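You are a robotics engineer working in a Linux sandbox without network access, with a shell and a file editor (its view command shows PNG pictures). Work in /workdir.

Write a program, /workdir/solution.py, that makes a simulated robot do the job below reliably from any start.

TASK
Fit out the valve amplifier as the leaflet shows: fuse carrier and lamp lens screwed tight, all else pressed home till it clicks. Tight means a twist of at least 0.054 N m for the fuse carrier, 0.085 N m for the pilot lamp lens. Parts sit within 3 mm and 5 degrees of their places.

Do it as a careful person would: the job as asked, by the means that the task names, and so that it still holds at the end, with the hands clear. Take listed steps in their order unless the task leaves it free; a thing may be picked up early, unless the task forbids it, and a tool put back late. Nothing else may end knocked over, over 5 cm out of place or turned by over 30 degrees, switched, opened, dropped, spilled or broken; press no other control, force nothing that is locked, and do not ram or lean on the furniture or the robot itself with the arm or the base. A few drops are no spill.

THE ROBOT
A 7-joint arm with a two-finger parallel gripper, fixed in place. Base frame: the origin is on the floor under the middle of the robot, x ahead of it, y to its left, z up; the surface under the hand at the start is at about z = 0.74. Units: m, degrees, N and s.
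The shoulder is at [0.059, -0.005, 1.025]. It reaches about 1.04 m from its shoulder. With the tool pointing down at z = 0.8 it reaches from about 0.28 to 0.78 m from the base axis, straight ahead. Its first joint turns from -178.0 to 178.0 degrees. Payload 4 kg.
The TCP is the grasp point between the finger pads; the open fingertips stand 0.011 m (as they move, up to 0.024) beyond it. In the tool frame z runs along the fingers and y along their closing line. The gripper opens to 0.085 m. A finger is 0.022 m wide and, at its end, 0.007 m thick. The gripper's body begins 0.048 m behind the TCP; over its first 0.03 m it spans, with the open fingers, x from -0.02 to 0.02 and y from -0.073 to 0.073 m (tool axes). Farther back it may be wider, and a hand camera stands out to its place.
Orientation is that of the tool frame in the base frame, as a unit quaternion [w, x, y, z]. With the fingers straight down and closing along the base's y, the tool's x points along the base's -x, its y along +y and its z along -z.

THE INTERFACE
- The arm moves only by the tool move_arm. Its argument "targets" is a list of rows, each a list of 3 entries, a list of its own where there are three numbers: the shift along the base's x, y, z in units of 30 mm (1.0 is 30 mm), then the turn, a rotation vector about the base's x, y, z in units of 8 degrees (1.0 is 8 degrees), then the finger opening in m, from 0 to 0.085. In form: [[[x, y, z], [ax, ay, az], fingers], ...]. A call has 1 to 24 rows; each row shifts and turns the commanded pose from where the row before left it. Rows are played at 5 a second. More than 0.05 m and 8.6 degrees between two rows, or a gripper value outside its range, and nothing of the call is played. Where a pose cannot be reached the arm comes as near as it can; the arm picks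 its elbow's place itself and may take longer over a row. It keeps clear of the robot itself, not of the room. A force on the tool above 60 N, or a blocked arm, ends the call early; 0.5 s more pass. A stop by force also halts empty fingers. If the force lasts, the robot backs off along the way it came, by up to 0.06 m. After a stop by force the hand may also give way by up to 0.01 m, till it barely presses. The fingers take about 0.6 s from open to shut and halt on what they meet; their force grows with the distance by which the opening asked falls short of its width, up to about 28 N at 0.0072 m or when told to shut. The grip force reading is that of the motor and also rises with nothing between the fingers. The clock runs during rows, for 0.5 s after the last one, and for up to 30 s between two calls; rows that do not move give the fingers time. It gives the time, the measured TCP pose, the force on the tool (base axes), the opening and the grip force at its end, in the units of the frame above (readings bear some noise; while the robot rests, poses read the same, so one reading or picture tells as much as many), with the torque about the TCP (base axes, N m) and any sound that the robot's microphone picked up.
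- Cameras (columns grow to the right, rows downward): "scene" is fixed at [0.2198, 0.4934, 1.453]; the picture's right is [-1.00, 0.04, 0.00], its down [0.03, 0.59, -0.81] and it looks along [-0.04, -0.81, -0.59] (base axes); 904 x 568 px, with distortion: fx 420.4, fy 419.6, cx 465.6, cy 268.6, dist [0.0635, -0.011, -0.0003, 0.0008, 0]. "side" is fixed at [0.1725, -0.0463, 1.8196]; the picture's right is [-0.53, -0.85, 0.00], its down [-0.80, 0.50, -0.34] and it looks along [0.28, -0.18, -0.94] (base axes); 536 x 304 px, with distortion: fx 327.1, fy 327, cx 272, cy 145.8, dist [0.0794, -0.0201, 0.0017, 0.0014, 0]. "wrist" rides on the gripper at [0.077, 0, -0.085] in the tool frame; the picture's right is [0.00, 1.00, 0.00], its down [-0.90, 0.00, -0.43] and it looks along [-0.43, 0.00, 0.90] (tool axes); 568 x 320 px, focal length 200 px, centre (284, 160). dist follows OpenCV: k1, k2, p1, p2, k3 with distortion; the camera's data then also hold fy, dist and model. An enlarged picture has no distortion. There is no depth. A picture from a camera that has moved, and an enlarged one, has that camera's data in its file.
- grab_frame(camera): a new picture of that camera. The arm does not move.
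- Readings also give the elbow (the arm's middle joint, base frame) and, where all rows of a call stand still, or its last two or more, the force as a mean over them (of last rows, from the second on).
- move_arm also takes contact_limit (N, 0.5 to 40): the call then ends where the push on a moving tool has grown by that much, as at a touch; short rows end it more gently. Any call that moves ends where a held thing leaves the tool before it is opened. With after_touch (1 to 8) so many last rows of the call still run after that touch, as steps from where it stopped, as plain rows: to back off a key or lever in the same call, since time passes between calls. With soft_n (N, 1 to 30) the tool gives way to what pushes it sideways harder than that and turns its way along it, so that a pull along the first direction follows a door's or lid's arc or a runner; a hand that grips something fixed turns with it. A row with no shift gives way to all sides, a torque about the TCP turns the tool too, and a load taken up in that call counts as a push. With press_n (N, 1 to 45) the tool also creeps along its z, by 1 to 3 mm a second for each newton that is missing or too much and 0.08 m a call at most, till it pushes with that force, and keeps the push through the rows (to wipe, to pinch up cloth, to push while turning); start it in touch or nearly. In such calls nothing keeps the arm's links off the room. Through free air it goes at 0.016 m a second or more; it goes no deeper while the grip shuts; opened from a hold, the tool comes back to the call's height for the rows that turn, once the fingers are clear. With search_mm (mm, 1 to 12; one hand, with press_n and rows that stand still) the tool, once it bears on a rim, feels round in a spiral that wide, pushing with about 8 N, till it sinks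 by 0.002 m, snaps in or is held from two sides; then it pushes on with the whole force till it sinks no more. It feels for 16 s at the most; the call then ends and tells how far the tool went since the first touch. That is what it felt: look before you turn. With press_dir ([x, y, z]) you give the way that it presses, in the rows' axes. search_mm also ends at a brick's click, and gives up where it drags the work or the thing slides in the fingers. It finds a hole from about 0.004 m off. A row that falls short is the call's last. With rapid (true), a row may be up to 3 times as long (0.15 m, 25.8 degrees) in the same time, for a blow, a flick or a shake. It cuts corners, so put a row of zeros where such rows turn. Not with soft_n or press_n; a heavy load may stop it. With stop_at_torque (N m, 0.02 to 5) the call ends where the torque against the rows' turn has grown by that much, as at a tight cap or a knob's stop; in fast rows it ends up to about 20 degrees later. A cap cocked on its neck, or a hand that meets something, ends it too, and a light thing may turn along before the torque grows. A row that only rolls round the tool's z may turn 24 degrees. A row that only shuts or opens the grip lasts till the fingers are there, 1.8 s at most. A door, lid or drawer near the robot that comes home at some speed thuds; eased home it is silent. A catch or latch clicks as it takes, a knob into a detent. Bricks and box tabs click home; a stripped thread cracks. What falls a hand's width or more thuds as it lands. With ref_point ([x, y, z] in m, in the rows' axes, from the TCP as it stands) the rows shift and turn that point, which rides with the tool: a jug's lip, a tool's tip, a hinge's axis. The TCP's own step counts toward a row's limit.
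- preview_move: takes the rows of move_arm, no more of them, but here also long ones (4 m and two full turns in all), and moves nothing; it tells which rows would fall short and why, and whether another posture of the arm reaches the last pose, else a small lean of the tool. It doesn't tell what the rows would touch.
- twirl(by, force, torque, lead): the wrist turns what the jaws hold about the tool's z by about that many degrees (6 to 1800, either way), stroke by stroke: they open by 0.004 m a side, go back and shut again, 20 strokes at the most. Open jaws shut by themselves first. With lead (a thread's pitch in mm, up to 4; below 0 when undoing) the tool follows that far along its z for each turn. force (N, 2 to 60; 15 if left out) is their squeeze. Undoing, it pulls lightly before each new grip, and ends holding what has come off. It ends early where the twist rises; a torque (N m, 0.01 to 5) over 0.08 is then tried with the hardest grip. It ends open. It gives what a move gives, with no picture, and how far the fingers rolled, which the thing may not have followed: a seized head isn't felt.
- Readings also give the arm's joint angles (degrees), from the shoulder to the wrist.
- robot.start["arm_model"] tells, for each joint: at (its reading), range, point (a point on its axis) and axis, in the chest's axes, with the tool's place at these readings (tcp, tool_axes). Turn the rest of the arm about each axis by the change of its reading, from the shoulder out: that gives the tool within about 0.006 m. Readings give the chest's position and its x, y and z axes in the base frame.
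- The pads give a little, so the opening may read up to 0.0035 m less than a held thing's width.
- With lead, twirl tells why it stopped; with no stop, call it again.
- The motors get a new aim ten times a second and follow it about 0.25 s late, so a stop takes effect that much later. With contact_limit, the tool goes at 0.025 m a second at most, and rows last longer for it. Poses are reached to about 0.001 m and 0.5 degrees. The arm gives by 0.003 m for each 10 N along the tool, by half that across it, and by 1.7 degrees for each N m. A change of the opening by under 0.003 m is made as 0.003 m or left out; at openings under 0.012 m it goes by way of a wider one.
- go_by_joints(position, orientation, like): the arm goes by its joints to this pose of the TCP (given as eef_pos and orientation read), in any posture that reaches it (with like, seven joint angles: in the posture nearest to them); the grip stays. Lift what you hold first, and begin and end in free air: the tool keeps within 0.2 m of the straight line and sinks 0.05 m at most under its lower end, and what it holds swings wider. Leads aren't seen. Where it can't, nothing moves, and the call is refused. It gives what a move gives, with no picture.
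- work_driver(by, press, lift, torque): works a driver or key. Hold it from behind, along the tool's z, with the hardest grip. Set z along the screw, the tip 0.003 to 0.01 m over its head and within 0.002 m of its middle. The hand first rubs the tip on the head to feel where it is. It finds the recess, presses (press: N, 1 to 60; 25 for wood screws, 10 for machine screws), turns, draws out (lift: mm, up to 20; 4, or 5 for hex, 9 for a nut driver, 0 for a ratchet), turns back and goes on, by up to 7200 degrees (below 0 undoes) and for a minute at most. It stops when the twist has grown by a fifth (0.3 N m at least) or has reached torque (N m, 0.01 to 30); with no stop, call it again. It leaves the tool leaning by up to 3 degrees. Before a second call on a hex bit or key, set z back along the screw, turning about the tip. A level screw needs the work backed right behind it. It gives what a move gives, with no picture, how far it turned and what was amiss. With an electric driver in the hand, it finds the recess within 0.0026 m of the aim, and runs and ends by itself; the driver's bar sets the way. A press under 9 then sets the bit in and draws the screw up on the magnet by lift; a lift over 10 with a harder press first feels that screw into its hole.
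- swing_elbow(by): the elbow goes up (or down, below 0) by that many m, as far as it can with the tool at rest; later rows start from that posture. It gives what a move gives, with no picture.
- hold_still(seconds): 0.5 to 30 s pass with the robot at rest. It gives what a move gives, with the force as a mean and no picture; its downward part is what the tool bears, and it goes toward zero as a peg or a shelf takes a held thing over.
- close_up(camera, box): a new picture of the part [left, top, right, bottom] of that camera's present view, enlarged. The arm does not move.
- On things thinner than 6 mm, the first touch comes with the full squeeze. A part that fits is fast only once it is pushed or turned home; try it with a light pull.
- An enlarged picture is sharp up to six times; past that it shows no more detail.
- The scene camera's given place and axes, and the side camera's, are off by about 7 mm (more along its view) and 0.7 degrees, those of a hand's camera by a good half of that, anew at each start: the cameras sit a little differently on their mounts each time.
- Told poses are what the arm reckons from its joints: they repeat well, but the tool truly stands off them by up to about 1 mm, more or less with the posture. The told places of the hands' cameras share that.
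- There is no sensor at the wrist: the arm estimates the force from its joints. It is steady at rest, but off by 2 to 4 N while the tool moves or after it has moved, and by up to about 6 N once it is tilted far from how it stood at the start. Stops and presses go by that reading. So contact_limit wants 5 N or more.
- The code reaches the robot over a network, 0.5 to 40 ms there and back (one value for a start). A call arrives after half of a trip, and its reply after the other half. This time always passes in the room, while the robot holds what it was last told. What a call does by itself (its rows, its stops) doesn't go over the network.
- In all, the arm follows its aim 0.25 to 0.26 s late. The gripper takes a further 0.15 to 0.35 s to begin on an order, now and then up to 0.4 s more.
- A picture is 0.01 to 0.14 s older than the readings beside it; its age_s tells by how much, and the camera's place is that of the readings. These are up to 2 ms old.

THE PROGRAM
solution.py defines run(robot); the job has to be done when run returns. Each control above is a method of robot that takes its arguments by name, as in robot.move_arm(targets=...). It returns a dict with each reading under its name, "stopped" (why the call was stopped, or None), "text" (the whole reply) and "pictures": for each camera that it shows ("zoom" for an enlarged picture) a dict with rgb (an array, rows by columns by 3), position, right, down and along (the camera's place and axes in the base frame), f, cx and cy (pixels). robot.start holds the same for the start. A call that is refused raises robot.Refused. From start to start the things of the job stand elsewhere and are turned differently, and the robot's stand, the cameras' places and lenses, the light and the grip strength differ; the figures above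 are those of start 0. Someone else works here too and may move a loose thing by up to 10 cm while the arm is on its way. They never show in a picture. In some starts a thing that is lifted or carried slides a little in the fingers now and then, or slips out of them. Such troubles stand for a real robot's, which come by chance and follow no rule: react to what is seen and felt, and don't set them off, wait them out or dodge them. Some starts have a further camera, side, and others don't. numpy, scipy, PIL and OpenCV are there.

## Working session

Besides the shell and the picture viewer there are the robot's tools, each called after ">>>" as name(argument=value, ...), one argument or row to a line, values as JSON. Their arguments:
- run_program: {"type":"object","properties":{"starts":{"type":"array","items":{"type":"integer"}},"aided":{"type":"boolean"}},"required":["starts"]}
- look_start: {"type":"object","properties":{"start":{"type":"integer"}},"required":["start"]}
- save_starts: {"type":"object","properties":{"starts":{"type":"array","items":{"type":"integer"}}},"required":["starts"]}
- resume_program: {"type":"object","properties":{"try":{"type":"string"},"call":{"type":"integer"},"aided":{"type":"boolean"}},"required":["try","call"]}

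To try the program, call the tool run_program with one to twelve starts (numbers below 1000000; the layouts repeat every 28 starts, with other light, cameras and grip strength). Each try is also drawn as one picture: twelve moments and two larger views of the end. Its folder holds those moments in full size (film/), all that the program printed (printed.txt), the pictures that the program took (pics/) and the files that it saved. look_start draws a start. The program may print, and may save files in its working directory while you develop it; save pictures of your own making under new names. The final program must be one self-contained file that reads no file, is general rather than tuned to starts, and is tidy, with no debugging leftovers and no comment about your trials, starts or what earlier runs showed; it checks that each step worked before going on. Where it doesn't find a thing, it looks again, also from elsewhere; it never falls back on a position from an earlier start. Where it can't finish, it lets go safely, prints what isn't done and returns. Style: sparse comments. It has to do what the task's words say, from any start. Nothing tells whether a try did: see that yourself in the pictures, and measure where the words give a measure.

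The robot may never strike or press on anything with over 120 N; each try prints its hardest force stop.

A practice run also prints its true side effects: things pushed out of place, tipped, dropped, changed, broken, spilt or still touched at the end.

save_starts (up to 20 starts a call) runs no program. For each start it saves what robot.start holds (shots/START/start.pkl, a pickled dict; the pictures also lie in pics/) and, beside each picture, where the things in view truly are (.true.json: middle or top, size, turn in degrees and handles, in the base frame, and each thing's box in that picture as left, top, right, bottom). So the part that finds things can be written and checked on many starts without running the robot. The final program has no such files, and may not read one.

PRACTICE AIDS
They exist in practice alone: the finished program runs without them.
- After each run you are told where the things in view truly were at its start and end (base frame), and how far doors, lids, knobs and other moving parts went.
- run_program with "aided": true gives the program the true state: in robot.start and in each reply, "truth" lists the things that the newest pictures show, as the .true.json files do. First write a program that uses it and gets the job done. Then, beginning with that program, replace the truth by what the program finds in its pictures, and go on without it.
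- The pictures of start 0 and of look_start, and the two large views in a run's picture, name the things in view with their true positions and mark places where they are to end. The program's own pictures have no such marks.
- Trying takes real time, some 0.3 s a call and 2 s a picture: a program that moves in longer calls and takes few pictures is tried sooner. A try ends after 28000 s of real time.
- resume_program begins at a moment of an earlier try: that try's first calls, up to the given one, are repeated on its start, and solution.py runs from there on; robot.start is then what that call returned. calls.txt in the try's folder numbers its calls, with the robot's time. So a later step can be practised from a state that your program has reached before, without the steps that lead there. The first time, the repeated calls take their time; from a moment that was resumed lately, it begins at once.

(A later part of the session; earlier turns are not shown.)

```bash
cd /workdir; cat src/e_calib.py; cat dev/load.py dev/exp.py dev/t7.py dev/t13.py; cat solution.py; ls data/0
```

```text
# ---------------------------------------------------------------- finding the chassis


CALIBRATION_VIEWS = ((-0.02, -0.07, 90, 30, 0.28), (-0.18, -0.03, 60, 40, 0.30), (0.12, -0.09, -10, -10, 0.23),
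                     (0.10, -0.08, 120, -10, 0.24), (0.21, -0.10, 130, 45, 0.30), (0.03, -0.17, 170, 45, 0.28),
                     (-0.24, -0.14, 190, -10, 0.23))


def redness(rgb):
    rgb = rgb.astype(np.float32) + 4
    r, g, b = np.moveaxis(rgb, -1, 0)
    return (r > 1.3 * g) & (r - g > 15) & (np.abs(g - b) < 0.33 * (r - g))


def greenness(rgb):
    r, g, b = np.moveaxis(rgb.astype(np.float32) + 4, -1, 0)
    return (g > 1.12 * r) & (g > 1.02 * b)


def woodiness(rgb):
    r, g, b = np.moveaxis(rgb.astype(np.float32) + 4, -1, 0)
    return (r > 1.05 * g) & (r < 1.5 * g) & (g > 1.18 * b) & (r > 70)


def rough_bench(views, shoulder):
    """Middle and turn of the red chassis on its wooden board; the views are in the base frame."""
    step, middle = 0.005, np.array([shoulder[0] + 0.3, shoulder[1], 0])
    red, wood = 0, 0
    for view in views:
        half = (0.7, 0.9)
        red = red + view.flatten(redness(view.rgb).astype(np.float32), middle + UP * DECK, half, step)[0]
        wood = wood + view.flatten(woodiness(view.rgb).astype(np.float32), middle + UP * BOARD, half, step)[0]
    grid = np.stack(np.meshgrid(*[np.arange(-90, 91) * step] * 2), -1)
    best = (0, None, None)
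    for yaw in range(-90, 90, 2):
        x, y = np.abs(grid @ turn(UP, yaw)[:2, :2]).transpose(2, 0, 1)
        top = (x < DECK_HALF[0]) & (y < DECK_HALF[1])
        rim = (x < DECK_HALF[0] + 0.03) & (y < DECK_HALF[1] + 0.03) & ~top
        board = (x > 0.23) & (x < 0.41) & (y < 0.12)
        score = (cv2.filter2D(red, -1, (top - 0.5 * rim).astype(np.float32) / top.sum(), borderType=0)
                 + cv2.filter2D(wood, -1, 0.4 * board.astype(np.float32) / board.sum(), borderType=0))
        j, i = np.unravel_index(score.argmax(), score.shape)
        if score[j, i] > best[0]:
            best = score[j, i], middle + np.array([i - score.shape[1] // 2, j - score.shape[0] // 2, 0]) * step, yaw
    score, origin, yaw = best
    if score < 0.35:
        return None
    return origin, yaw if heading(yaw + 90) @ (origin - shoulder) > 0 else wrap(yaw + 180)


def dial_pattern(step):
    x, y = np.meshgrid(*[np.arange(-round(0.02 / step), round(0.02 / step) + 1) * step] * 2)
    pattern = np.zeros(x.shape, np.float32)
    for a in np.radians(np.linspace(-45, 225, 11)):
        along, across = x * np.cos(a) + y * np.sin(a) - 0.0154, y * np.cos(a) - x * np.sin(a)
        pattern += np.exp(-(along / 0.0019) ** 4 - (across / 0.0007) ** 2)
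    return pattern, (np.abs(np.hypot(x, y) - 0.0155) < 0.0035).astype(np.float32)


def fine_marks(view, middle, half, step):
    """Thin bright marks on the plane through middle."""
    flat, seen = view.flatten(view.rgb[..., 1].astype(np.float32), middle, half, step)
    size = int(0.003 / step) | 1
    flat = cv2.GaussianBlur(flat, (0, 0), 0.8)
    return np.minimum(cv2.morphologyEx(flat, cv2.MORPH_TOPHAT, np.ones((size, size), np.uint8)), 90) * seen


def peak(score):
    j, i = np.unravel_index(score.argmax(), score.shape)
    spot = np.array([i, j], float)
    if 0 < i < score.shape[1] - 1 and 0 < j < score.shape[0] - 1:
        for k, (a, b, c) in enumerate((score[j, i - 1:i + 2], score[j - 1:j + 2, i])):
            spot[k] += (a - c) / (2 * (a - 2 * b + c) - 1e-9)
    return spot - (np.array(score.shape[::-1]) - 1) / 2, score[j, i]


def find_dials(view, reach):
    """Pairs of a dial's place and its pixel, for the dials that the view shows whole."""
    step, found = 0.0002, []
    pattern, ring = dial_pattern(step)
    for dial in DIALS:
        if not view.inside(view.project(dial + 0.018 * heading(np.arange(0, 360, 45)))).all():
            continue
        marks = fine_marks(view, dial, (0.02 + reach,) * 2, step)
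        spot, score = peak(np.nan_to_num(cv2.matchTemplate(marks, pattern, cv2.TM_CCOEFF_NORMED, mask=ring),
                                         posinf=0, neginf=0))
        if score > 0.7:
            found.append((dial, view.project(dial + np.r_[spot * step, 0])))
    return found


def fit_mount(arm, eyes, sightings):
    """Fits the bench frame and the hand camera's mount to the dials seen; gives the misfit."""
    def misfit(x):
        errors = [x[4:7] / 0.005 * 0.1, x[7:] / 0.007 * 0.1, [x[2] / 0.001 * 0.1]]
        for view, dials in sightings:
            view.place(x[:3], turn(UP, np.degrees(x[3])), x[4:])
            errors += [(view.on_level(pixel, DECK) - dial)[:2] / MM for dial, pixel in dials]
        return np.concatenate(errors)

    fit = least_squares(misfit, np.r_[arm.origin, np.radians(arm.yaw), eyes.mount], x_scale=0.001,
                        loss="soft_l1", f_scale=0.3)
    arm.set_bench(fit.x[:3], np.degrees(fit.x[3]))
    eyes.mount = fit.x[4:]
    return np.sqrt(np.mean(misfit(fit.x)[7:] ** 2)) * MM


def locate_bench(arm, eyes):
    """Finds the chassis, then calibrates the hand camera on its dials."""
    def look_from_above(origin, yaw):
        arm.set_bench(origin, yaw)
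        pose = eyes.pose_for(np.array([0, -0.03, DECK]), 0.36, 90, 25, above=8)
        arm.by_joints(*pose)
        arm.call("hold_still", seconds=0.5)
        arm.set_bench(np.zeros(3), 0.0)
        return eyes.wrist()

    views = [View(picture, arm) for picture in arm.robot.start["pictures"].values()]
    for attempt in range(5):
        arm.set_bench(np.zeros(3), 0.0)
        guess = rough_bench(views, arm.kin.shoulder)
        if guess is None:
            side = (0, 45, -45, 0, 0)[attempt]
            guess = arm.kin.shoulder * [1, 1, 0] + 0.55 * heading(side), side - 90
        above = look_from_above(*guess)
        views += [above, eyes.fixed("scene")]
        guess = rough_bench([above], arm.kin.shoulder)
        if guess is None:
            continue
        arm.set_bench(*guess)
        if calibrate(arm, eyes):
            return
    raise Trouble("the chassis was not found")


def calibrate(arm, eyes):
    sightings, error, eyes.mount = [], np.inf, np.zeros(6)
    for x, y, azimuth, lean, distance in CALIBRATION_VIEWS:
        pose = eyes.pose_for(np.array([x, y, DECK]), distance, azimuth, lean, above=12)
        if arm.kin.room(*pose) < -4 or not eyes.mover.travel(*pose, rest=3):
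            continue
        for middle in (DIALS[:3].mean(0), DIALS[2:].mean(0)):
            view = eyes.wrist(middle, 0.10 if azimuth == 90 else 0.13)
            sightings.append((view, find_dials(view, 0.02)))
        if sum(len(dials) for _, dials in sightings) < 3:
            return False
        error = fit_mount(arm, eyes, sightings)
    return sum(len(dials) for _, dials in sightings) >= 16 and error < 0.5 * MM


import glob,pickle,time,sys
for _f in sorted(glob.glob('/workdir/src/*.py')): exec(compile(open(_f).read(),_f,'exec'))
np.set_printoptions(precision=4,suppress=True,linewidth=170)
sys.path.insert(0,'/workdir/dev')
from mont import mont
class Fake:
    def __init__(s,start): s.start=start
def start_of(n): return pickle.load(open(f'/workdir/shots/{n}/start.pkl','rb'))
def truth_of(n):
    import json
    seen={}
    for f in glob.glob(f'/workdir/shots/{n}/pics/*.true.json'):
        for t in json.load(open(f))['things']: seen[(t['name'],tuple(t['centre']))]=t
    return list(seen.values())
exec(open('/workdir/dev/load.py').read())
SHOTS=[]
def brief(arm,tag=''):
    r=arm.reading
    skip=('time','eef_pos','orientation','force','ft_torque','width','grasp_force','joint angles','elbow','joints allow','chest','mean force')
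    extra=[l for l in r['text'].split('\n') if not l.startswith(skip)]
    print(tag,r['time'],(arm.p*1000).round(1),'F',arm.force.round(1),'T',r['ft_torque'],'w',r['width'],r['grasp_force'],'J',np.round(r['joint angles']).astype(int),extra or '')
def keep(v,tag=''):
    v.tag=tag; SHOTS.append(dict(v.picture,tag=tag,at=v.at,axes=v.axes,hand=getattr(v,'hand',None))); return v
def save(): pickle.dump(SHOTS,open('shots.pkl','wb'))
def fixed_zoom(arm,point,zoom=6,cam='scene'):
    pic=arm.robot.start['pictures'][cam] if 'pictures' in arm.robot.start and cam in arm.robot.start['pictures'] else START['pictures'][cam]
    v=View(pic,arm); size=np.array(v.rgb.shape[1::-1]); half=size/2/zoom
    m=np.clip(v.project(point),half,size-half)
    v=View(arm.robot.close_up(camera=cam,box=np.r_[m-half,m+half].tolist())['pictures']['zoom'],arm); v.hand=arm.p,arm.r,arm.width
    return v
def things(arm,truth,name):
    return [dict(t,c=(np.array(t['centre'])-arm.origin)@arm.axes) for t in truth if name in t['name']]
def loadviews(path):
    out=[]
    for s in pickle.load(open(path,'rb')):
        v=View.__new__(View); v.picture=s; v.rgb=s['rgb']; v.focal=np.array([s['f'],s.get('fy',s['f'])]); v.centre=np.array([s['cx'],s['cy']])-0.5
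        v.dist=s.get('dist'); v.at=s['at']; v.axes=s['axes']; v.tag=s['tag']; v.hand=s.get('hand'); v.on_hand=True; out.append(v)
    return out
class DevRobot:
    """Fills in what a resumed start lacks."""
    def __init__(s,robot,n):
        s.robot=robot; st=start_of(n); s.start=dict(st); s.start.update({k:v for k,v in robot.start.items() if k!='pictures'}); s.first=st
    def __getattr__(s,k): return getattr(s.robot,k)
def setup(robot,n=0,cal=None):
    st=start_of(n); arm=Arm(Fake(st)); w=World(); M=Mover(arm,w); eyes=Eyes(M); arm.robot=DevRobot(robot,n); arm.robot.start['chest position']=st['chest position']; arm.reading=robot.start
    o,yaw,eyes.mount=pickle.load(open(cal or f'/workdir/dev/cal{n}.pkl','rb')); arm.set_bench(o,yaw); arm.opening=min(arm.width,0.085)
    return arm,eyes,w,M
class X:
    def __init__(s,robot,n=0):
        s.arm,s.eyes,s.W,s.M=setup(robot,n)
    def T(s,p,r,tag=''):
        p=np.array(p); s.M.travel(p,r); brief(s.arm,tag)
    def show(s,tag,zoom=4,spin=0,off=0.025):
        arm=s.arm; v=View(arm.robot.first['pictures']['scene'],arm)
        p=v.at+v.axes[:,2]*0.40; z=v.axes[:,1]; x=turn(z,spin)@v.axes[:,2]; r=np.array([x,np.cross(z,x),z]).T
        s.T(p,r,'show'); arm.call('hold_still',seconds=0.5); keep(fixed_zoom(arm,p+off*z,zoom),tag)
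    def tr(s,name,near=None):
        T={}
        for cam in ('wrist','scene'):
            for t in things(s.arm,s.arm.robot.grab_frame(camera=cam).get('truth',[]),name): T[tuple(t['centre'])]=t
        for t in T.values():
            if near is None or np.linalg.norm(t['c'][:2]-near[:2])<0.05: print('   TRUTH',t['name'],(t['c']*1000).round(1),'tilt',t['tilt'],'yaw',t['yaw'],t['foot_top_z'],{k:v for k,v in t.items() if k not in('name','c','tilt','yaw','foot_top_z','centre','size','box')})
    def pick(s,xy,tipz,w,az,tag,open_=0.022,lift=0.04):
        arm=s.arm; r=hand_axes(az,0); arm.opening=min(w+open_,0.085); z=tipz+tip_reach(w)
        s.T([*xy,z+0.06],r,'above '+tag); arm.call('hold_still',seconds=0.5)
        keep(s.eyes.wrist(np.array([*xy,tipz]),0.07),tag)
        arm.line(np.array([*xy,z]),step=0.02); brief(arm,'down')
        arm.fingers(0.0); brief(arm,'shut')
        arm.shift(lift*UP,step=0.015); brief(arm,'up'); keep(s.eyes.wrist(arm.p-0.02*UP,0.08),'held')
    def press(s,n,rows=10,**k):
        s.arm.play([s.arm.row()]*rows,press_n=n,press_dir=[0,0,-1],**k); brief(s.arm,f'press{n}{k}')
ALL=[HANDLE,HANDLE,BULB,FUSE,LENS]+[CREAM_KNOB]*2+[BLACK_KNOB]*3+[SMALL]*3+[SHIELD]*3+[RECTIFIER]+[POWER]*2
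TN={HANDLE:'handle',BULB:'bulb',FUSE:'fuse',LENS:'lens',CREAM_KNOB:'knob',BLACK_KNOB:'knob',SMALL:'small',SHIELD:'shield',RECTIFIER:'rect',POWER:'power'}
def desc(p): return f"{p.kind.name[:11]:11s} {(p.middle*1000).round(1)} az {bearing(p.axis):4.0f} tilt {angle_between(p.axis,UP):5.1f} sc {p.score:.2f}"
def overlay(v,parts,col=(255,255,0)):
    im=(255*(v.rgb/255.)**0.75).astype(np.uint8)
    for p in parts:
        if not v.inside(v.project(p.middle),-80): continue
        for q in v.project(np.vstack([visible_edges(x,v,0.0016)[0] for x in p.pieces()])):
            if v.inside(q): im[int(round(q[1])),int(round(q[0]))]=col
    return im
def which(robot):
    pos=robot.start['pictures']['scene']['position']
    for n in range(14):
        if np.allclose(start_of(n)['pictures']['scene']['position'],pos,atol=1e-5): return n
exec(open('/workdir/dev/exp.py').read())
for n in eval(sys.argv[1]):
    W=World(); V=loadviews(f'data/{n}/shots.pkl')[:20]; cast=colour_cast(V[::4],W); t0=time.time()
    for v in V: sort_pixels(v,W,cast)
    found,heap,opts=find_parts(V,W,ALL); T=pickle.load(open(f'data/{n}/truth.pkl','rb'))
    print(n,'time',round(time.time()-t0,1),'found',len(found),'heap',len(heap))
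    pickle.dump([(p.kind.name,p.foot,p.frame,p.score) for p in found],open(f'data/{n}/found.pkl','wb'))
    S={}; pickle.dump(heap,open(f'data/{n}/heap.pkl','wb'))
    for p in sorted(found,key=lambda p:ALL.index(p.kind)):
        t=min([t for t in T if TN[p.kind] in t['name']] or T,key=lambda t:np.linalg.norm(t['c']-p.middle)); e=np.linalg.norm(t['c']-p.middle)*1000; dt=angle_between(p.axis,UP)-t['tilt']
        S.setdefault(p.kind,[]).append(round(p.score,2))
        if (e>4 or abs(dt)>15) and p.kind not in (HANDLE,CREAM_KNOB) or p.kind is HANDLE and p.axis[2]<0.99: print('   ',desc(p),'err',round(e,1),'true tilt',t['tilt'])
    for k in S:
        fake=[o.score for o in opts if o.kind is k and all(overlap(o,f)<0.005 for f in found)]
        S[k].append(('x',round(float(max(fake,default=0)),2)))
    print('    ',' '.join(f"{k.name[:7]}:{','.join(str(x) for x in s[:-1])}/{s[-1][1]}" for k,s in S.items()))
exec(open('/workdir/dev/exp.py').read())
KN={k.name:k for k in ALL}
def gd(k): return f"tilt {k.grasp.tilt:3.0f} cam{'+' if k.grasp.r[2,0]>0 else '-'} w {k.grasp.width*1000:.0f} open {k.opening*1000:.0f} h {(k.grasp.p+tip_reach(k.grasp.width)*k.grasp.r[:,2])[2]*1000:.0f} lean {angle_between(k.r[:,2],-UP):3.0f} cost {k.cost:.1f}"
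for n in eval(sys.argv[1]):
    arm,eyes,W,M=setup(Fake(start_of(n)),n); W.unseen=[]
    W.loose=[Part(KN[k],f,a,s) for k,f,a,s in pickle.load(open(f'data/{n}/found.pkl','rb'))]; W.heaps=pickle.load(open(f'data/{n}/heap.pkl','rb'))
    P=Planner(arm,W); print('==',n,(arm.kin.shoulder*1000).round(),len(W.loose))
    for seat in SEATS:
        t0=time.time(); parts=[p for p in W.loose if p.kind is seat.home.kind]
        picks=[(P.pick_for(p,seat),p) for p in parts]; k,part=min(picks,key=lambda x:x[0].cost if x[0] else 99)
        line=f"{desc(part)[:-8]} -> "
        if k: line+=gd(k)
        else:
            k=P.pick_to_move(part)
            if k:
                W.loose.remove(part); L=P.lay_downs(k.grasp,seat); W.loose.append(part)
                line+='MOVE '+gd(k)+f" nudge {np.linalg.norm(k.settled.middle-part.middle)*1000:.0f} {angle_between(k.settled.axis,part.axis):.0f} "+(f"to {desc(L[0][1])[12:-8]} {L[0][0]:.1f}" if L else 'NOWHERE')
            else: line+='STUCK'
        if len(sys.argv)>2 or not k or k.cost>1.5: print(line,'%.1fs'%(time.time()-t0))
        W.loose.remove(part); W.fitted.append(seat.home)
exec(open('/workdir/dev/exp.py').read())
def run(robot):
    try: go(robot)
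    finally: save()
def go(robot):
    n=which(robot); x=X(robot,n); arm=x.arm; print('start',n)
    arm.by_joints(np.array([0,-0.2,1.0]),hand_axes(90,0))
    def curve(z0,fmax=32,step=0.001,most=40):
        arm.line(np.r_[arm.p[:2],z0],step=0.01,rest=3); f0=arm.force; out=[]
        for i in range(most):
            rep=arm.play([arm.row(-step*UP),arm.row(),arm.row()]); f=arm.force-f0
            out.append(f"{arm.p[2]*1000:.1f}:{f[2]:.0f}"+(f"({f[0]:.0f},{f[1]:.0f})" if np.hypot(*f[:2])>3 else '')+('*' if 'heard' in rep['text'] else ''))
            if f[2]>fmax: break
        print('   curve',' '.join(out))
    def put(xy,footz,tcp_over_foot,name,az=90,w=0.02,fmax=32,most=40):
        r=hand_axes(az,0); x.T([*xy,footz+tcp_over_foot+0.05],r,'over '+name)
        curve(footz+tcp_over_foot,fmax,most=most); print('   foot',round((arm.p[2]-tcp_over_foot)*1000,1))
    def release(name,near,w):
        arm.fingers(w+0.012); arm.shift(0.07*UP); x.tr(name,np.array(near)); keep(x.eyes.wrist(np.array([*near[:2],0.82]),0.09),name)
    def small(i,off,az=90):
        xy=(-0.258,-0.064) if i==0 else (-0.324,-0.064)
        x.pick(xy,0.762+0.026,0.0207,az,'small'); h=0.026+tip_reach(0.0207)
        s=np.array([(-0.118,-0.066,-0.014)[i],-0.012]); put(s+off,0.823,h,'small',az); release('small',s,0.0207)
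    def shield(xy,off,i=0):
        x.pick(xy,0.754+0.035,0.0278,90,'shield'); h=0.035+tip_reach(0.0278)
        s=np.array([(-0.118,-0.066,-0.014)[i],-0.012]); 
        x.T([*(s+off),0.865+h+0.02],hand_axes(90,0),'over'); arm.line(np.r_[s+off,0.826+h],step=0.008,contact_limit=8); brief(arm,'slid')
        curve(arm.p[2]); print('   foot',round((arm.p[2]-h)*1000,1)); release('shield',s,0.0278)
    def handle(i,off):
        x.pick(((0.25,0.31)[i],0.02),0.806,0.012,90,'handle',lift=0.06); h=arm.p[2]-0.06-0.82
        s=np.array([(0.166,-0.166)[i],0]); put(s+off,0.871,h,'handle',fmax=45); release('handle',s,0.012)
    def fuse(off,torques):
        x.pick((0.385,0.045),0.7875,0.0184,90,'fuse',lift=0.06); h=0.7875-0.756+tip_reach(0.0184)
        s=np.array([0.122,0.066]); x.T([*(s+off),0.83+h],hand_axes(90,0),'over'); curve(0.812+h,8,0.002); print('   foot',round((arm.p[2]-h)*1000,1))
        x.tr('fuse')
        for t in torques:
            arm.call('twirl',by=1080,force=28,torque=t,lead=1.0); brief(arm,f'twirl {t}'); x.tr('fuse')
        release('fuse',s,0.0184)
    if n==10: fuse(np.zeros(2),(0.075,0.12,0.2)); small(0,np.zeros(2)); shield((-0.2575,-0.1332),np.zeros(2)); handle(0,np.zeros(2))
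    if n==2: small(0,np.array([0,0.0015])); shield((-0.2583,-0.132),np.array([0,0.0015])); handle(0,np.array([0,0.0015]))
    if n==12: small(0,np.array([0.0015,0])); shield((-0.258,-0.134),np.array([0.0015,0])); handle(0,np.array([0.0015,0]))
    if n in (8,9):
        small(0,np.array([0,0.003]) if n==8 else np.array([0.003,0]))
        x.pick((-0.258,0.006),0.7555+0.05,0.029,90,'power'); h=0.05+tip_reach(0.029)
        s=np.array([0.046,-0.008]); put(s+[0,0.0015*(n-8)],0.811,h,'power',fmax=42); release('power',s,0.029)
cal.pkl
found.pkl
heap.pkl
shots.pkl
truth.pkl
```

```bash
cd /workdir; python3 - <<'E'
s=open('src/h_survey.py').read()
import re
old=open('tmp/src_v1/h_survey.py').read()
print(old[:900])
E
time python3 dev/t13.py "(0,1,2,4,6,8,9,10,12,13)" 2>&1 | tail -90
```

```text
SURVEY = ((0.36, 0.03, ((180, 35), (-90, 5), (-70, 45))),
          (0.33, -0.19, ((0, 35), (90, 25), (180, 40), (-90, 35))),
          (0.0, -0.21, ((0, 30), (-90, 30), (180, 30))),
          (-0.33, -0.19, ((0, 40), (90, 25), (-90, 35), (180, 35))),
          (-0.40, 0.05, ((-100, 45), (-60, 5), (0, 40))),
          (-0.19, 0.04, ((0, 0), (-90, 30))),
          (0.08, 0.03, ((0, 0),)))


CELL = 0.003
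LEAST_SCORE = 0.18
FIELD_LOW, FIELD_CELLS = np.array([-0.64, -0.41, TABLE + 0.002]), (440, 235, 50)
DIRECTIONS = np.vstack([slant(np.arange(count) * 360 / count, np.full(count, tilt)) for tilt, count in
                        ((0, 1), (22, 8), (45, 12), (68, 18), (90, 30), (112, 18), (135, 10), (180, 1))])


def carve(views, world):
    """Cells that look loose from all sides, and their mean maps."""
    nx, ny, nz = FIELD_CELLS
    votes, counts = np.zeros((2, nz, ny, nx), np.uint16)
   
== 0 [ 122. -614. 1024.] 19
pilot bulb  [384.9 -14.6 788. ] az  -72 tilt  10.2 -> tilt   0 cam- w 12 open 28 h 14 lean  10 cost 1.5 0.1s
fuse carrie [430.7  -4.1 756.2] az    3 tilt 112.0 -> MOVE tilt 110 cam+ w 18 open 34 h 40 lean   2 cost 4.4 nudge 0 0 to [-150.  -260.   749.2] az    0 tilt  90.0 4.6 0.8s
valve shiel [-323.5 -189.2  754.2] az   87 tilt  88.3 -> tilt  75 cam+ w 28 open 44 h 45 lean  13 cost 3.2 0.7s
valve shiel [-277.5 -212.1  754. ] az -118 tilt  89.6 -> tilt  30 cam- w 28 open 44 h 29 lean  60 cost 1.9 0.4s
valve shiel [-445.3 -110.3  762.2] az  176 tilt 109.6 -> MOVE tilt 110 cam+ w 28 open 44 h 32 lean  14 cost 3.6 nudge 0 0 to [ 400.  -260.   753.9] az  -30 tilt  90.0 2.1 1.5s
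rectifier   [-324.     6.2  804.4] az  -60 tilt   2.8 -> tilt  15 cam+ w 39 open 55 h 56 lean  18 cost 1.5 0.3s
power valve [-225.3   53.   769.3] az  163 tilt  90.7 -> MOVE tilt  90 cam+ w 32 open 48 h 22 lean  15 cost 4.5 nudge 0 0 to [-250.  -300.   755.9] az   60 tilt  90.0 1.4 3.0s
power valve [-230.2  111.8  769.3] az   96 tilt  90.0 -> MOVE tilt 110 cam+ w 29 open 45 h 64 lean  20 cost 4.3 nudge 0 0 to [-250.  -300.   755.9] az   60 tilt  90.0 1.5 2.1s
== 1 [ 123. -616. 1025.] 19
black knob  [ 256.5 -191.7  750.2] az -117 tilt 103.2 -> MOVE tilt 110 cam- w 19 open 35 h 18 lean   7 cost 4.9 nudge 0 0 to [ 250. -260.  752.] az  150 tilt  90.0 3.2 0.6s
valve shiel [-407.3 -201.2  754.1] az  -11 tilt  89.6 -> tilt  30 cam- w 28 open 44 h 29 lean  60 cost 1.7 0.3s
valve shiel [-235.5 -280.2  754.6] az    5 tilt  88.3 -> tilt  45 cam+ w 28 open 44 h 35 lean  43 cost 2.2 0.2s
rectifier   [-189.9 -205.6  758.1] az -160 tilt  85.6 -> tilt  30 cam- w 39 open 55 h 51 lean  56 cost 2.2 0.1s
power valve [-213.2  -82.2  769.3] az  -97 tilt  90.5 -> tilt  30 cam- w 29 open 35 h 50 lean  60 cost 1.5 0.6s
power valve [-451.8   74.2  755.2] az   86 tilt  90.7 -> MOVE tilt 145 cam+ w 32 open 46 h 22 lean  54 cost 7.3 nudge 7 0 to [ 400.  -260.   755.9] az  -30 tilt  90.0 1.6 1.7s
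== 2 [  57. -665. 1024.] 19
fuse carrie [456.6 -60.1 749.4] az -180 tilt  91.8 -> MOVE tilt  90 cam- w 18 open 34 h 32 lean   2 cost 4.7 nudge 0 0 to [ 400.  -300.   749.2] az  -30 tilt  90.0 4.1 0.6s
valve shiel [-256.8 -229.   753.7] az  -45 tilt  89.7 -> tilt  60 cam- w 28 open 44 h 45 lean  30 cost 3.6 0.5s
valve shiel [-407.9 -219.7  754.3] az  149 tilt  88.7 -> tilt  75 cam+ w 28 open 44 h 28 lean  14 cost 3.7 0.4s
rectifier   [-325.2    5.8  804.4] az  -62 tilt   2.7 -> tilt  15 cam+ w 39 open 55 h 56 lean  18 cost 1.5 0.0s
power valve [-213.4   16.3  769.3] az  -90 tilt  90.4 -> MOVE tilt  75 cam- w 32 open 38 h 9 lean  21 cost 5.2 nudge 0 0 to [ 400.  -300.   755.9] az  -90 tilt  90.0 1.3 2.5s
== 4 [ 122. -615. 1025.] 19
pilot bulb  [384.7 -14.4 788. ] az  -75 tilt  10.8 -> tilt   0 cam- w 12 open 28 h 14 lean  11 cost 1.6 0.1s
fuse carrie [451.9 104.5 751.4] az  -61 tilt  98.1 -> MOVE tilt  75 cam- w 18 open 29 h 32 lean  23 cost 4.8 nudge 0 0 to [-150.  -260.   749.2] az    0 tilt  90.0 4.4 0.7s
valve shiel [-352.2 -226.4  754.4] az -112 tilt  89.2 -> tilt  30 cam- w 28 open 44 h 37 lean  59 cost 1.8 0.6s
valve shiel [-290.8 -234.8  754.4] az  164 tilt  89.3 -> tilt  75 cam+ w 28 open 34 h 46 lean  21 cost 4.0 0.5s
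valve shiel [-283.2 -197.3  753.8] az  -27 tilt  90.7 -> tilt  30 cam- w 28 open 44 h 29 lean  61 cost 2.2 0.2s
rectifier   [-324.6    5.7  804.3] az  -70 tilt   2.4 -> tilt  15 cam+ w 39 open 55 h 56 lean  17 cost 1.5 0.0s
power valve [-486.7  105.2  755. ] az   21 tilt  92.1 -> MOVE tilt  45 cam- w 29 open 84 h 61 lean  47 cost 5.0 nudge 0 42 to [-250.  -300.   755.9] az   60 tilt  90.0 1.5 3.4s
power valve [-206.3  -71.4  769.3] az  -89 tilt  90.6 -> MOVE tilt  75 cam+ w 29 open 84 h 68 lean  21 cost 5.8 nudge 0 42 to [-250.  -300.   755.9] az  -90 tilt  90.0 1.4 4.0s
== 6 [  71. -665. 1024.] 19
pilot bulb  [384.9 -14.6 788. ] az  -64 tilt  13.6 -> tilt   0 cam- w 12 open 28 h 14 lean  14 cost 1.7 0.0s
fuse carrie [236.3 109.2 762.2] az  -47 tilt  85.5 -> STUCK 0.6s
valve shiel [-348.9 -207.6  754.3] az  149 tilt  89.9 -> tilt  75 cam+ w 28 open 44 h 36 lean  15 cost 3.3 0.4s
valve shiel [-296.1 -196.   755. ] az  122 tilt  87.0 -> tilt  75 cam+ w 28 open 44 h 35 lean  12 cost 3.0 0.2s
rectifier   [-324.2    6.1  804.5] az  -21 tilt   1.9 -> tilt  15 cam+ w 39 open 55 h 56 lean  17 cost 1.5 0.0s
power valve [-175.1 -139.1  769.3] az   30 tilt  90.8 -> tilt  75 cam+ w 29 open 35 h 49 lean  22 cost 4.0 0.9s
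power valve [-219.6   52.8  769.1] az  134 tilt  92.3 -> MOVE tilt 110 cam+ w 29 open 45 h 70 lean  18 cost 4.5 nudge 0 0 to [ 350.  -260.   755.9] az  -30 tilt  90.0 1.4 1.3s
== 8 [ 121. -616. 1025.] 19
pilot bulb  [384.8 -14.3 788. ] az  -90 tilt  12.3 -> tilt   0 cam- w 12 open 28 h 14 lean  12 cost 1.6 0.0s
fuse carrie [453.2  84.5 748.7] az  -10 tilt  89.7 -> MOVE tilt 110 cam+ w 18 open 50 h 37 lean  20 cost 5.6 nudge 0 20 to [  50.  -260.   749.2] az    0 tilt  90.0 4.6 0.7s
black knob  [ 322.6 -168.6  754.5] az -101 tilt  58.4 -> tilt  30 cam- w 19 open 35 h 8 lean  30 cost 2.2 0.0s
cream knob  [ 191.7 -179.4  751.6] az  -74 tilt  95.7 -> tilt  75 cam+ w 19 open 35 h 16 lean  21 cost 5.7 0.0s
valve shiel [-380.  -194.6  754. ] az   83 tilt  90.8 -> tilt  75 cam+ w 28 open 44 h 36 lean  16 cost 3.4 1.0s
valve shiel [-250.9 -208.4  754.8] az -132 tilt  88.2 -> MOVE tilt 110 cam- w 28 open 34 h 30 lean  26 cost 5.0 nudge 3 0 to [-200.  -300.   753.9] az -150 tilt  90.0 1.6 2.2s
valve shiel [-283.1 -193.5  754.2] az -122 tilt  88.5 -> tilt  30 cam- w 28 open 44 h 29 lean  59 cost 1.8 0.3s
rectifier   [-324.2    6.3  804.4] az  -51 tilt   1.9 -> tilt  15 cam+ w 39 open 55 h 56 lean  17 cost 1.5 0.0s
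== 9 [ 123. -615. 1025.] 19
fuse carrie [461.2  -7.3 749.2] az  154 tilt  91.1 -> MOVE tilt  75 cam+ w 18 open 29 h 32 lean  16 cost 4.7 nudge 0 0 to [-100.  -260.   749.2] az -150 tilt  90.0 4.6 0.6s
valve shiel [-270.9 -242.6  753.9] az    6 tilt  90.0 -> tilt  45 cam+ w 28 open 44 h 27 lean  45 cost 2.6 0.6s
valve shiel [-430.1 -215.4  754. ] az -180 tilt  91.1 -> tilt  90 cam+ w 28 open 44 h 53 lean   1 cost 4.1 0.5s
valve shiel [-243.8 -177.   754.4] az  180 tilt  89.6 -> tilt  60 cam+ w 28 open 39 h 29 lean  33 cost 5.1 0.2s
rectifier   [-324.4    6.1  804.5] az  -31 tilt   2.2 -> tilt  15 cam+ w 39 open 55 h 56 lean  17 cost 1.5 0.0s
== 10 [  73. -617. 1024.] 19
valve shiel [-383.6 -229.3  754.5] az  -21 tilt  88.0 -> tilt  30 cam- w 28 open 44 h 29 lean  58 cost 1.6 0.5s
valve shiel [-241.3 -194.5  754.6] az  -41 tilt  89.5 -> tilt  60 cam- w 28 open 44 h 45 lean  30 cost 3.4 0.2s
rectifier   [-324.2    5.4  804.4] az  -54 tilt   3.5 -> tilt  15 cam+ w 39 open 55 h 56 lean  19 cost 1.5 0.0s
power valve [-226.6   53.   769.3] az  138 tilt  91.8 -> MOVE tilt 110 cam+ w 29 open 45 h 61 lean  18 cost 3.8 nudge 0 0 to [ 400.  -260.   755.9] az  -30 tilt  90.0 1.4 1.5s
== 12 [  22. -614. 1025.] 19
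fuse carrie [456.   26.2 749. ] az  -30 tilt  90.8 -> MOVE tilt 130 cam+ w 18 open 50 h 42 lean  39 cost 6.1 nudge 0 20 to [ 350.  -300.   749.2] az  -60 tilt  90.0 4.6 0.6s
lamp lens   [ 380.8 -183.9  753. ] az  -96 tilt  98.0 -> tilt  45 cam- w 25 open 41 h 9 lean  53 cost 4.5 0.2s
valve shiel [-215.3 -206.7  754.5] az -144 tilt  88.7 -> tilt  30 cam- w 28 open 44 h 29 lean  59 cost 1.8 0.4s
valve shiel [-338.8 -235.8  753.8] az -165 tilt  89.6 -> tilt  45 cam- w 28 open 44 h 35 lean  45 cost 2.7 0.2s
rectifier   [-509.6   75.5  758.6] az   60 tilt  85.1 -> MOVE tilt  90 cam+ w 39 open 45 h 64 lean  30 cost 6.1 nudge 0 0 to [ 400.  -300.   759.5] az  -90 tilt  90.0 2.2 1.5s
power valve [-225.1  129.7  769.3] az  -85 tilt  92.7 -> tilt  75 cam- w 29 open 40 h 49 lean  23 cost 3.6 0.5s
== 13 [  57. -666. 1024.] 19
fuse carrie [449.5  12.8 747.7] az  -55 tilt  82.6 -> MOVE tilt  45 cam+ w 18 open 29 h 36 lean  38 cost 6.2 nudge 3 0 to [ -50.  -260.   750.4] az    0 tilt  70.0 4.7 0.6s
valve shiel [-437.2 -181.   754.5] az  -66 tilt  88.5 -> tilt  30 cam- w 28 open 39 h 29 lean  58 cost 1.7 0.6s
valve shiel [-364.1 -230.4  753.9] az  -96 tilt  90.8 -> tilt  30 cam- w 28 open 44 h 29 lean  61 cost 2.4 0.4s
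valve shiel [-336.3 -182.5  753.9] az -164 tilt  89.2 -> tilt  60 cam+ w 28 open 39 h 41 lean  29 cost 2.8 0.2s
rectifier   [-198.8 -189.   761.1] az  110 tilt  81.7 -> tilt  60 cam+ w 39 open 55 h 53 lean  22 cost 3.0 0.1s
power valve [-225.8   57.2  769.5] az  132 tilt  91.3 -> MOVE tilt 110 cam+ w 29 open 35 h 57 lean  24 cost 4.9 nudge 3 0 to [-250.  -260.   755.9] az -150 tilt  90.0 1.4 2.3s
power valve [-230.   115.7  769.3] az  -47 tilt  91.2 -> tilt  75 cam- w 29 open 40 h 49 lean  22 cost 3.5 0.6s
real	1m0.093s
user	1m0.107s
sys	0m0.396s
```

```bash
cd /workdir; ls runs; grep -h -A2 "over \|^over" runs/014_start10/printed.txt runs/014_start12/printed.txt runs/014_start8/printed.txt | cut -c1-420 | head -50
```

```text
002_start1
003_start0
004_start0
005_start0
006_start0
007_start0
008_start0
009_start0
010_start0
011_start0
012_start0
012_start9
013_start1
013_start10
013_start12
013_start13
013_start2
013_start4
013_start6
013_start8
014_start10
014_start12
014_start2
014_start8
014_start9
over 18.0 [199.3  73.3 876.5] F [-1.4 -0.7  0.7] T [-0.11, 0.05, -0.1] w 0.0 24.8 J [-53  66  15  26 -14  88  13] ['stopped in row 5: the held thing left the tool; the commanded pose is now the measured one']
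   curve 865.9:-1 864.0:-1 861.9:1 859.8:-0 857.8:-1 855.7:-1 853.8:-1 851.9:-1 850.0:-1 847.4:-2 846.4:-2 843.7:0 841.6:-0 839.7:1 837.9:1 835.6:-1 833.9:0 831.3:0 829.8:-0 827.9:0 825.9:0 824.0:0 821.8:0 820.0:-1 818.0:-0 816.0:-1 813.8:0 811.9:0 810.0:-0 808.1:0 806.1:-0 803.6:-1 801.8:-0 799.8:0 797.7:-0 795.6:-0 794.0:-0 791.8:-0 789.9:0 787.6:-1
   foot 731.7
--
over small 84.0 [-118.   -11.9  923.7] F [-1.  -0.8 -0.5] T [-0.23, -0.09, 0.09] w 0.0208 36.1 J [-22  51  15  50 -12  80 -11] 
   curve 871.2:0 870.5:0 869.3:0 868.2:0 866.9:0 867.1:0 865.9:-0 864.8:-2 863.7:-1 863.4:1 863.0:3 862.8:3 862.4:4(3,-1) 861.9:4(3,-1) 861.4:6(3,-1) 861.1:7(3,-2) 860.9:8(3,-2) 860.8:9(3,-3) 860.6:10(4,-3) 860.0:11(4,-3) 859.7:11(3,-4) 859.5:13(4,-4) 858.9:14(4,-5) 858.8:14(4,-5) 858.6:15(4,-5) 855.2:13(3,-3)* 855.2:13(3,-3) 855.2:15(3,-3) 855.2:16(3,-4) 855.2:17(3,-4) 855.2:19(3,-5) 855.2:20(3,-5) 855.2:22(4,-6) 85
   foot 804.2
--
over 143.2 [-117.4  -11.6  943.9] F [-1.2 -0.1 -0.6] T [-0.09, 0.08, -0.05] w 0.0275 35.8 J [-22  50  14  48 -11  83 -12] 
slid 146.4 [-118.8  -12.7  884.3] F [-1.8 -1.1  0.6] T [-0.31, 0.02, 0.04] w 0.0275 35.6 J [-22  52  14  55 -11  74 -11] 
   curve 883.5:-1 882.5:-1 881.3:-2 880.4:-1 880.3:0 880.3:1 880.3:3 880.3:4 880.3:6 880.2:7 880.1:8 880.0:9 880.0:10 879.9:12 879.8:13 879.5:13 879.5:15 879.2:16 879.2:16 878.4:16 876.8:16 876.4:16 875.5:17 874.2:16 873.9:17 873.0:17 872.5:18 871.5:18 870.9:19 870.6:19 869.8:21 869.4:21 850.5:10* 850.5:-2(3,-1) 850.5:-0(3,-1) 850.5:1(3,-2) 850.5:2(4,-2) 850.5:3(4,-2) 850.4:4(4,-3) 850.4:6(4,-3)
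--
over handle 205.3 [165.3  -0.1 931.7] F [-1.3  0.3 -1.6] T [-0.14, 0.1, -0.02] w 0.0115 35.5 J [-48  49  13  53 -10  79  14] 
   curve 880.5:-0 879.5:0 878.5:1 878.0:0 876.2:-1 875.3:-0 875.0:-0 873.8:-0 872.4:-1 871.1:-0 870.9:-0 870.1:1 870.1:3 870.1:4 870.0:6 870.0:7 870.0:8 870.0:10 869.9:11(0,-3) 869.9:12(1,-3) 869.8:13 869.7:14 868.5:15(-0,-5)* 868.5:17(-0,-7) 868.5:18(-0,-7) 868.4:20(-0,-8) 868.4:21(-0,-8) 868.0:22(-1,-8) 867.1:22(-1,-8) 866.7:21(-1,-7) 866.0:21(-2,-6) 864.9:21(-1,-7) 864.0:22(-2,-6) 863.2:22(-1,-5) 862.5:22(-2,-4) 8
   foot 846.5
--
over small 16.1 [-116.8  -12.1  923.1] F [-0.2  1.5  0.3] T [0.38, 0.1, 0.11] w 0.0207 36.9 J [-32  48   0  56   0  76 -13] 
   curve 872.1:1 870.9:-0 870.0:0 869.0:0 867.5:1 866.7:0 866.8:0 864.8:-0 864.1:1 864.1:1 863.4:3 863.3:3 862.8:4 862.5:5 861.8:6 861.8:7 861.6:8 861.3:10 860.9:11 860.7:12 859.8:13 859.8:13 859.5:14 859.2:16 858.9:17 855.3:14* 855.3:15 855.3:16 855.3:17 855.3:19 855.3:20(-0,-3) 855.3:22(-0,-4) 855.3:23(-0,-5) 855.2:25(0,-5) 855.2:26(-0,-4) 855.2:27(0,-6) 855.2:28(0,-5) 855.2:30(0,-6) 855.1:31(0,-6) 855.0:32(0,-6)
   foot 804.7
--
over 76.9 [-116.3  -12.   943.1] F [-0.6  2.5 -0.5] T [0.55, 0.36, 0.06] w 0.0275 36.5 J [-32  47   2  53  -2  80 -12] 
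slid 80.1 [-117.   -12.2  884.5] F [1.5 0.8 0.9] T [0.44, -0.12, 0.26] w 0.0275 36.0 J [-32  50   0  59   0  71 -13] 
   curve 883.9:0 882.6:0 882.5:0 880.8:1 879.9:1 879.8:2(-4,-1) 879.8:3(-4,-1) 879.8:5(-3,-2) 879.8:6(-3,-2) 879.8:8(-3,-3) 879.7:9(-3,-3) 879.7:10(-3,-4) 879.6:12(-3,-4) 879.6:13(-3,-5) 879.5:14(-3,-4) 879.5:15(-3,-4) 879.2:16(-2,-4) 878.9:17(-0,-4) 878.6:18 878.4:19(-2,-2) 877.3:19(-1,-3) 876.2:19 874.6:18(-1,-4) 874.6:18(-1,-4) 873.2:18(-2,-3) 872.1:19 871.4:18 870.6:18(-3,-1) 869.4:18 868.6:18 868.0:18 866.6:17(-
--
over handle 139.6 [168.5  -0.2 931.4] F [-0.1  0.8  0.1] T [0.19, -0.02, 0.1] w 0.0116 36.6 J [-58  50   2  50  -1  80  14] 
   curve 880.0:1 879.9:1 879.2:2 879.1:4 876.4:2 875.3:0 874.9:-0 873.3:0 872.2:1 872.0:1 870.7:-0 870.3:1 870.2:3 870.0:4 870.0:6 870.0:7(-0,-3) 869.9:8 869.9:9(-1,-3) 869.8:11 869.7:12(-1,-4) 868.6:12(-2,-4)* 868.6:14(-4,-5) 868.6:15(-3,-5) 868.5:17(-4,-6) 868.5:18(-4,-6) 868.5:20(-4,-7) 868.1:21(-3,-7) 867.8:21(-3,-8) 866.8:20(-3,-8) 866.2:21(-2,-8) 865.4:21(-3,-8) 864.5:21(-3,-8) 863.3:22(-3,-7) 863.3:22(-3,-7) 8
   foot 847.3
--
over small 16.5 [-117.7   -8.9  923.3] F [-0.1  0.1  1. ] T [0.2, 0.19, -0.03] w 0.0213 32.6 J [-23  54   2  44  -1  82 -21] 
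   curve 872.4:-0 871.0:-0 870.0:-0 868.6:-1 867.7:-1 867.8:-1 866.3:-1 865.2:-1 864.2:-1 863.7:0 863.7:1 863.7:3(-0,-3) 862.6:4(-1,-3) 862.2:4(-1,-3) 861.4:5(-1,-4) 861.3:5(-1,-4) 861.2:7(-1,-4) 861.0:8(-1,-5) 860.9:9(-0,-5) 860.7:10(-0,-6) 860.7:11(-0,-6) 860.5:12(0,-6) 859.1:12(0,-6) 858.9:13(0,-7) 858.7:14(0,-7) 858.5:16(1,-7) 858.4:16(1,-7) 858.3:17(1,-8) 855.2:15(1,-7)* 855.2:16(1,-8) 855.2:17(1,-8) 855.2:18(2,
   foot 804.7
--
over power 77.8 [-211.4   10.   895.2] F [-0.1 -2.1  1. ] T [-0.11, -0.23, -0.09] w 0.0 23.5 J [-15  67  13  20 -13  93 -28] ['stopped in row 3: the held thing left the tool; the commanded pose is now the measured one']
   curve 883.8:0 882.9:0 881.8:-0 880.8:0 879.7:0 878.7:0 877.7:0 876.6:0 875.6:-0 874.9:0 873.7:1 872.6:0 871.8:1 870.6:1 869.5:0 868.3:1 867.4:1 866.6:1 865.3:1 864.5:1 863.8:1 863.5:1 861.6:2 860.5:2 859.5:2 858.5:2 857.4:2 856.6:2 856.7:2 854.4:2 853.5:2 852.4:2 852.4:2 850.8:2 849.7:2 848.6:3 847.7:2 846.5:2 845.3:2 844.5:2
   foot 770.7
```

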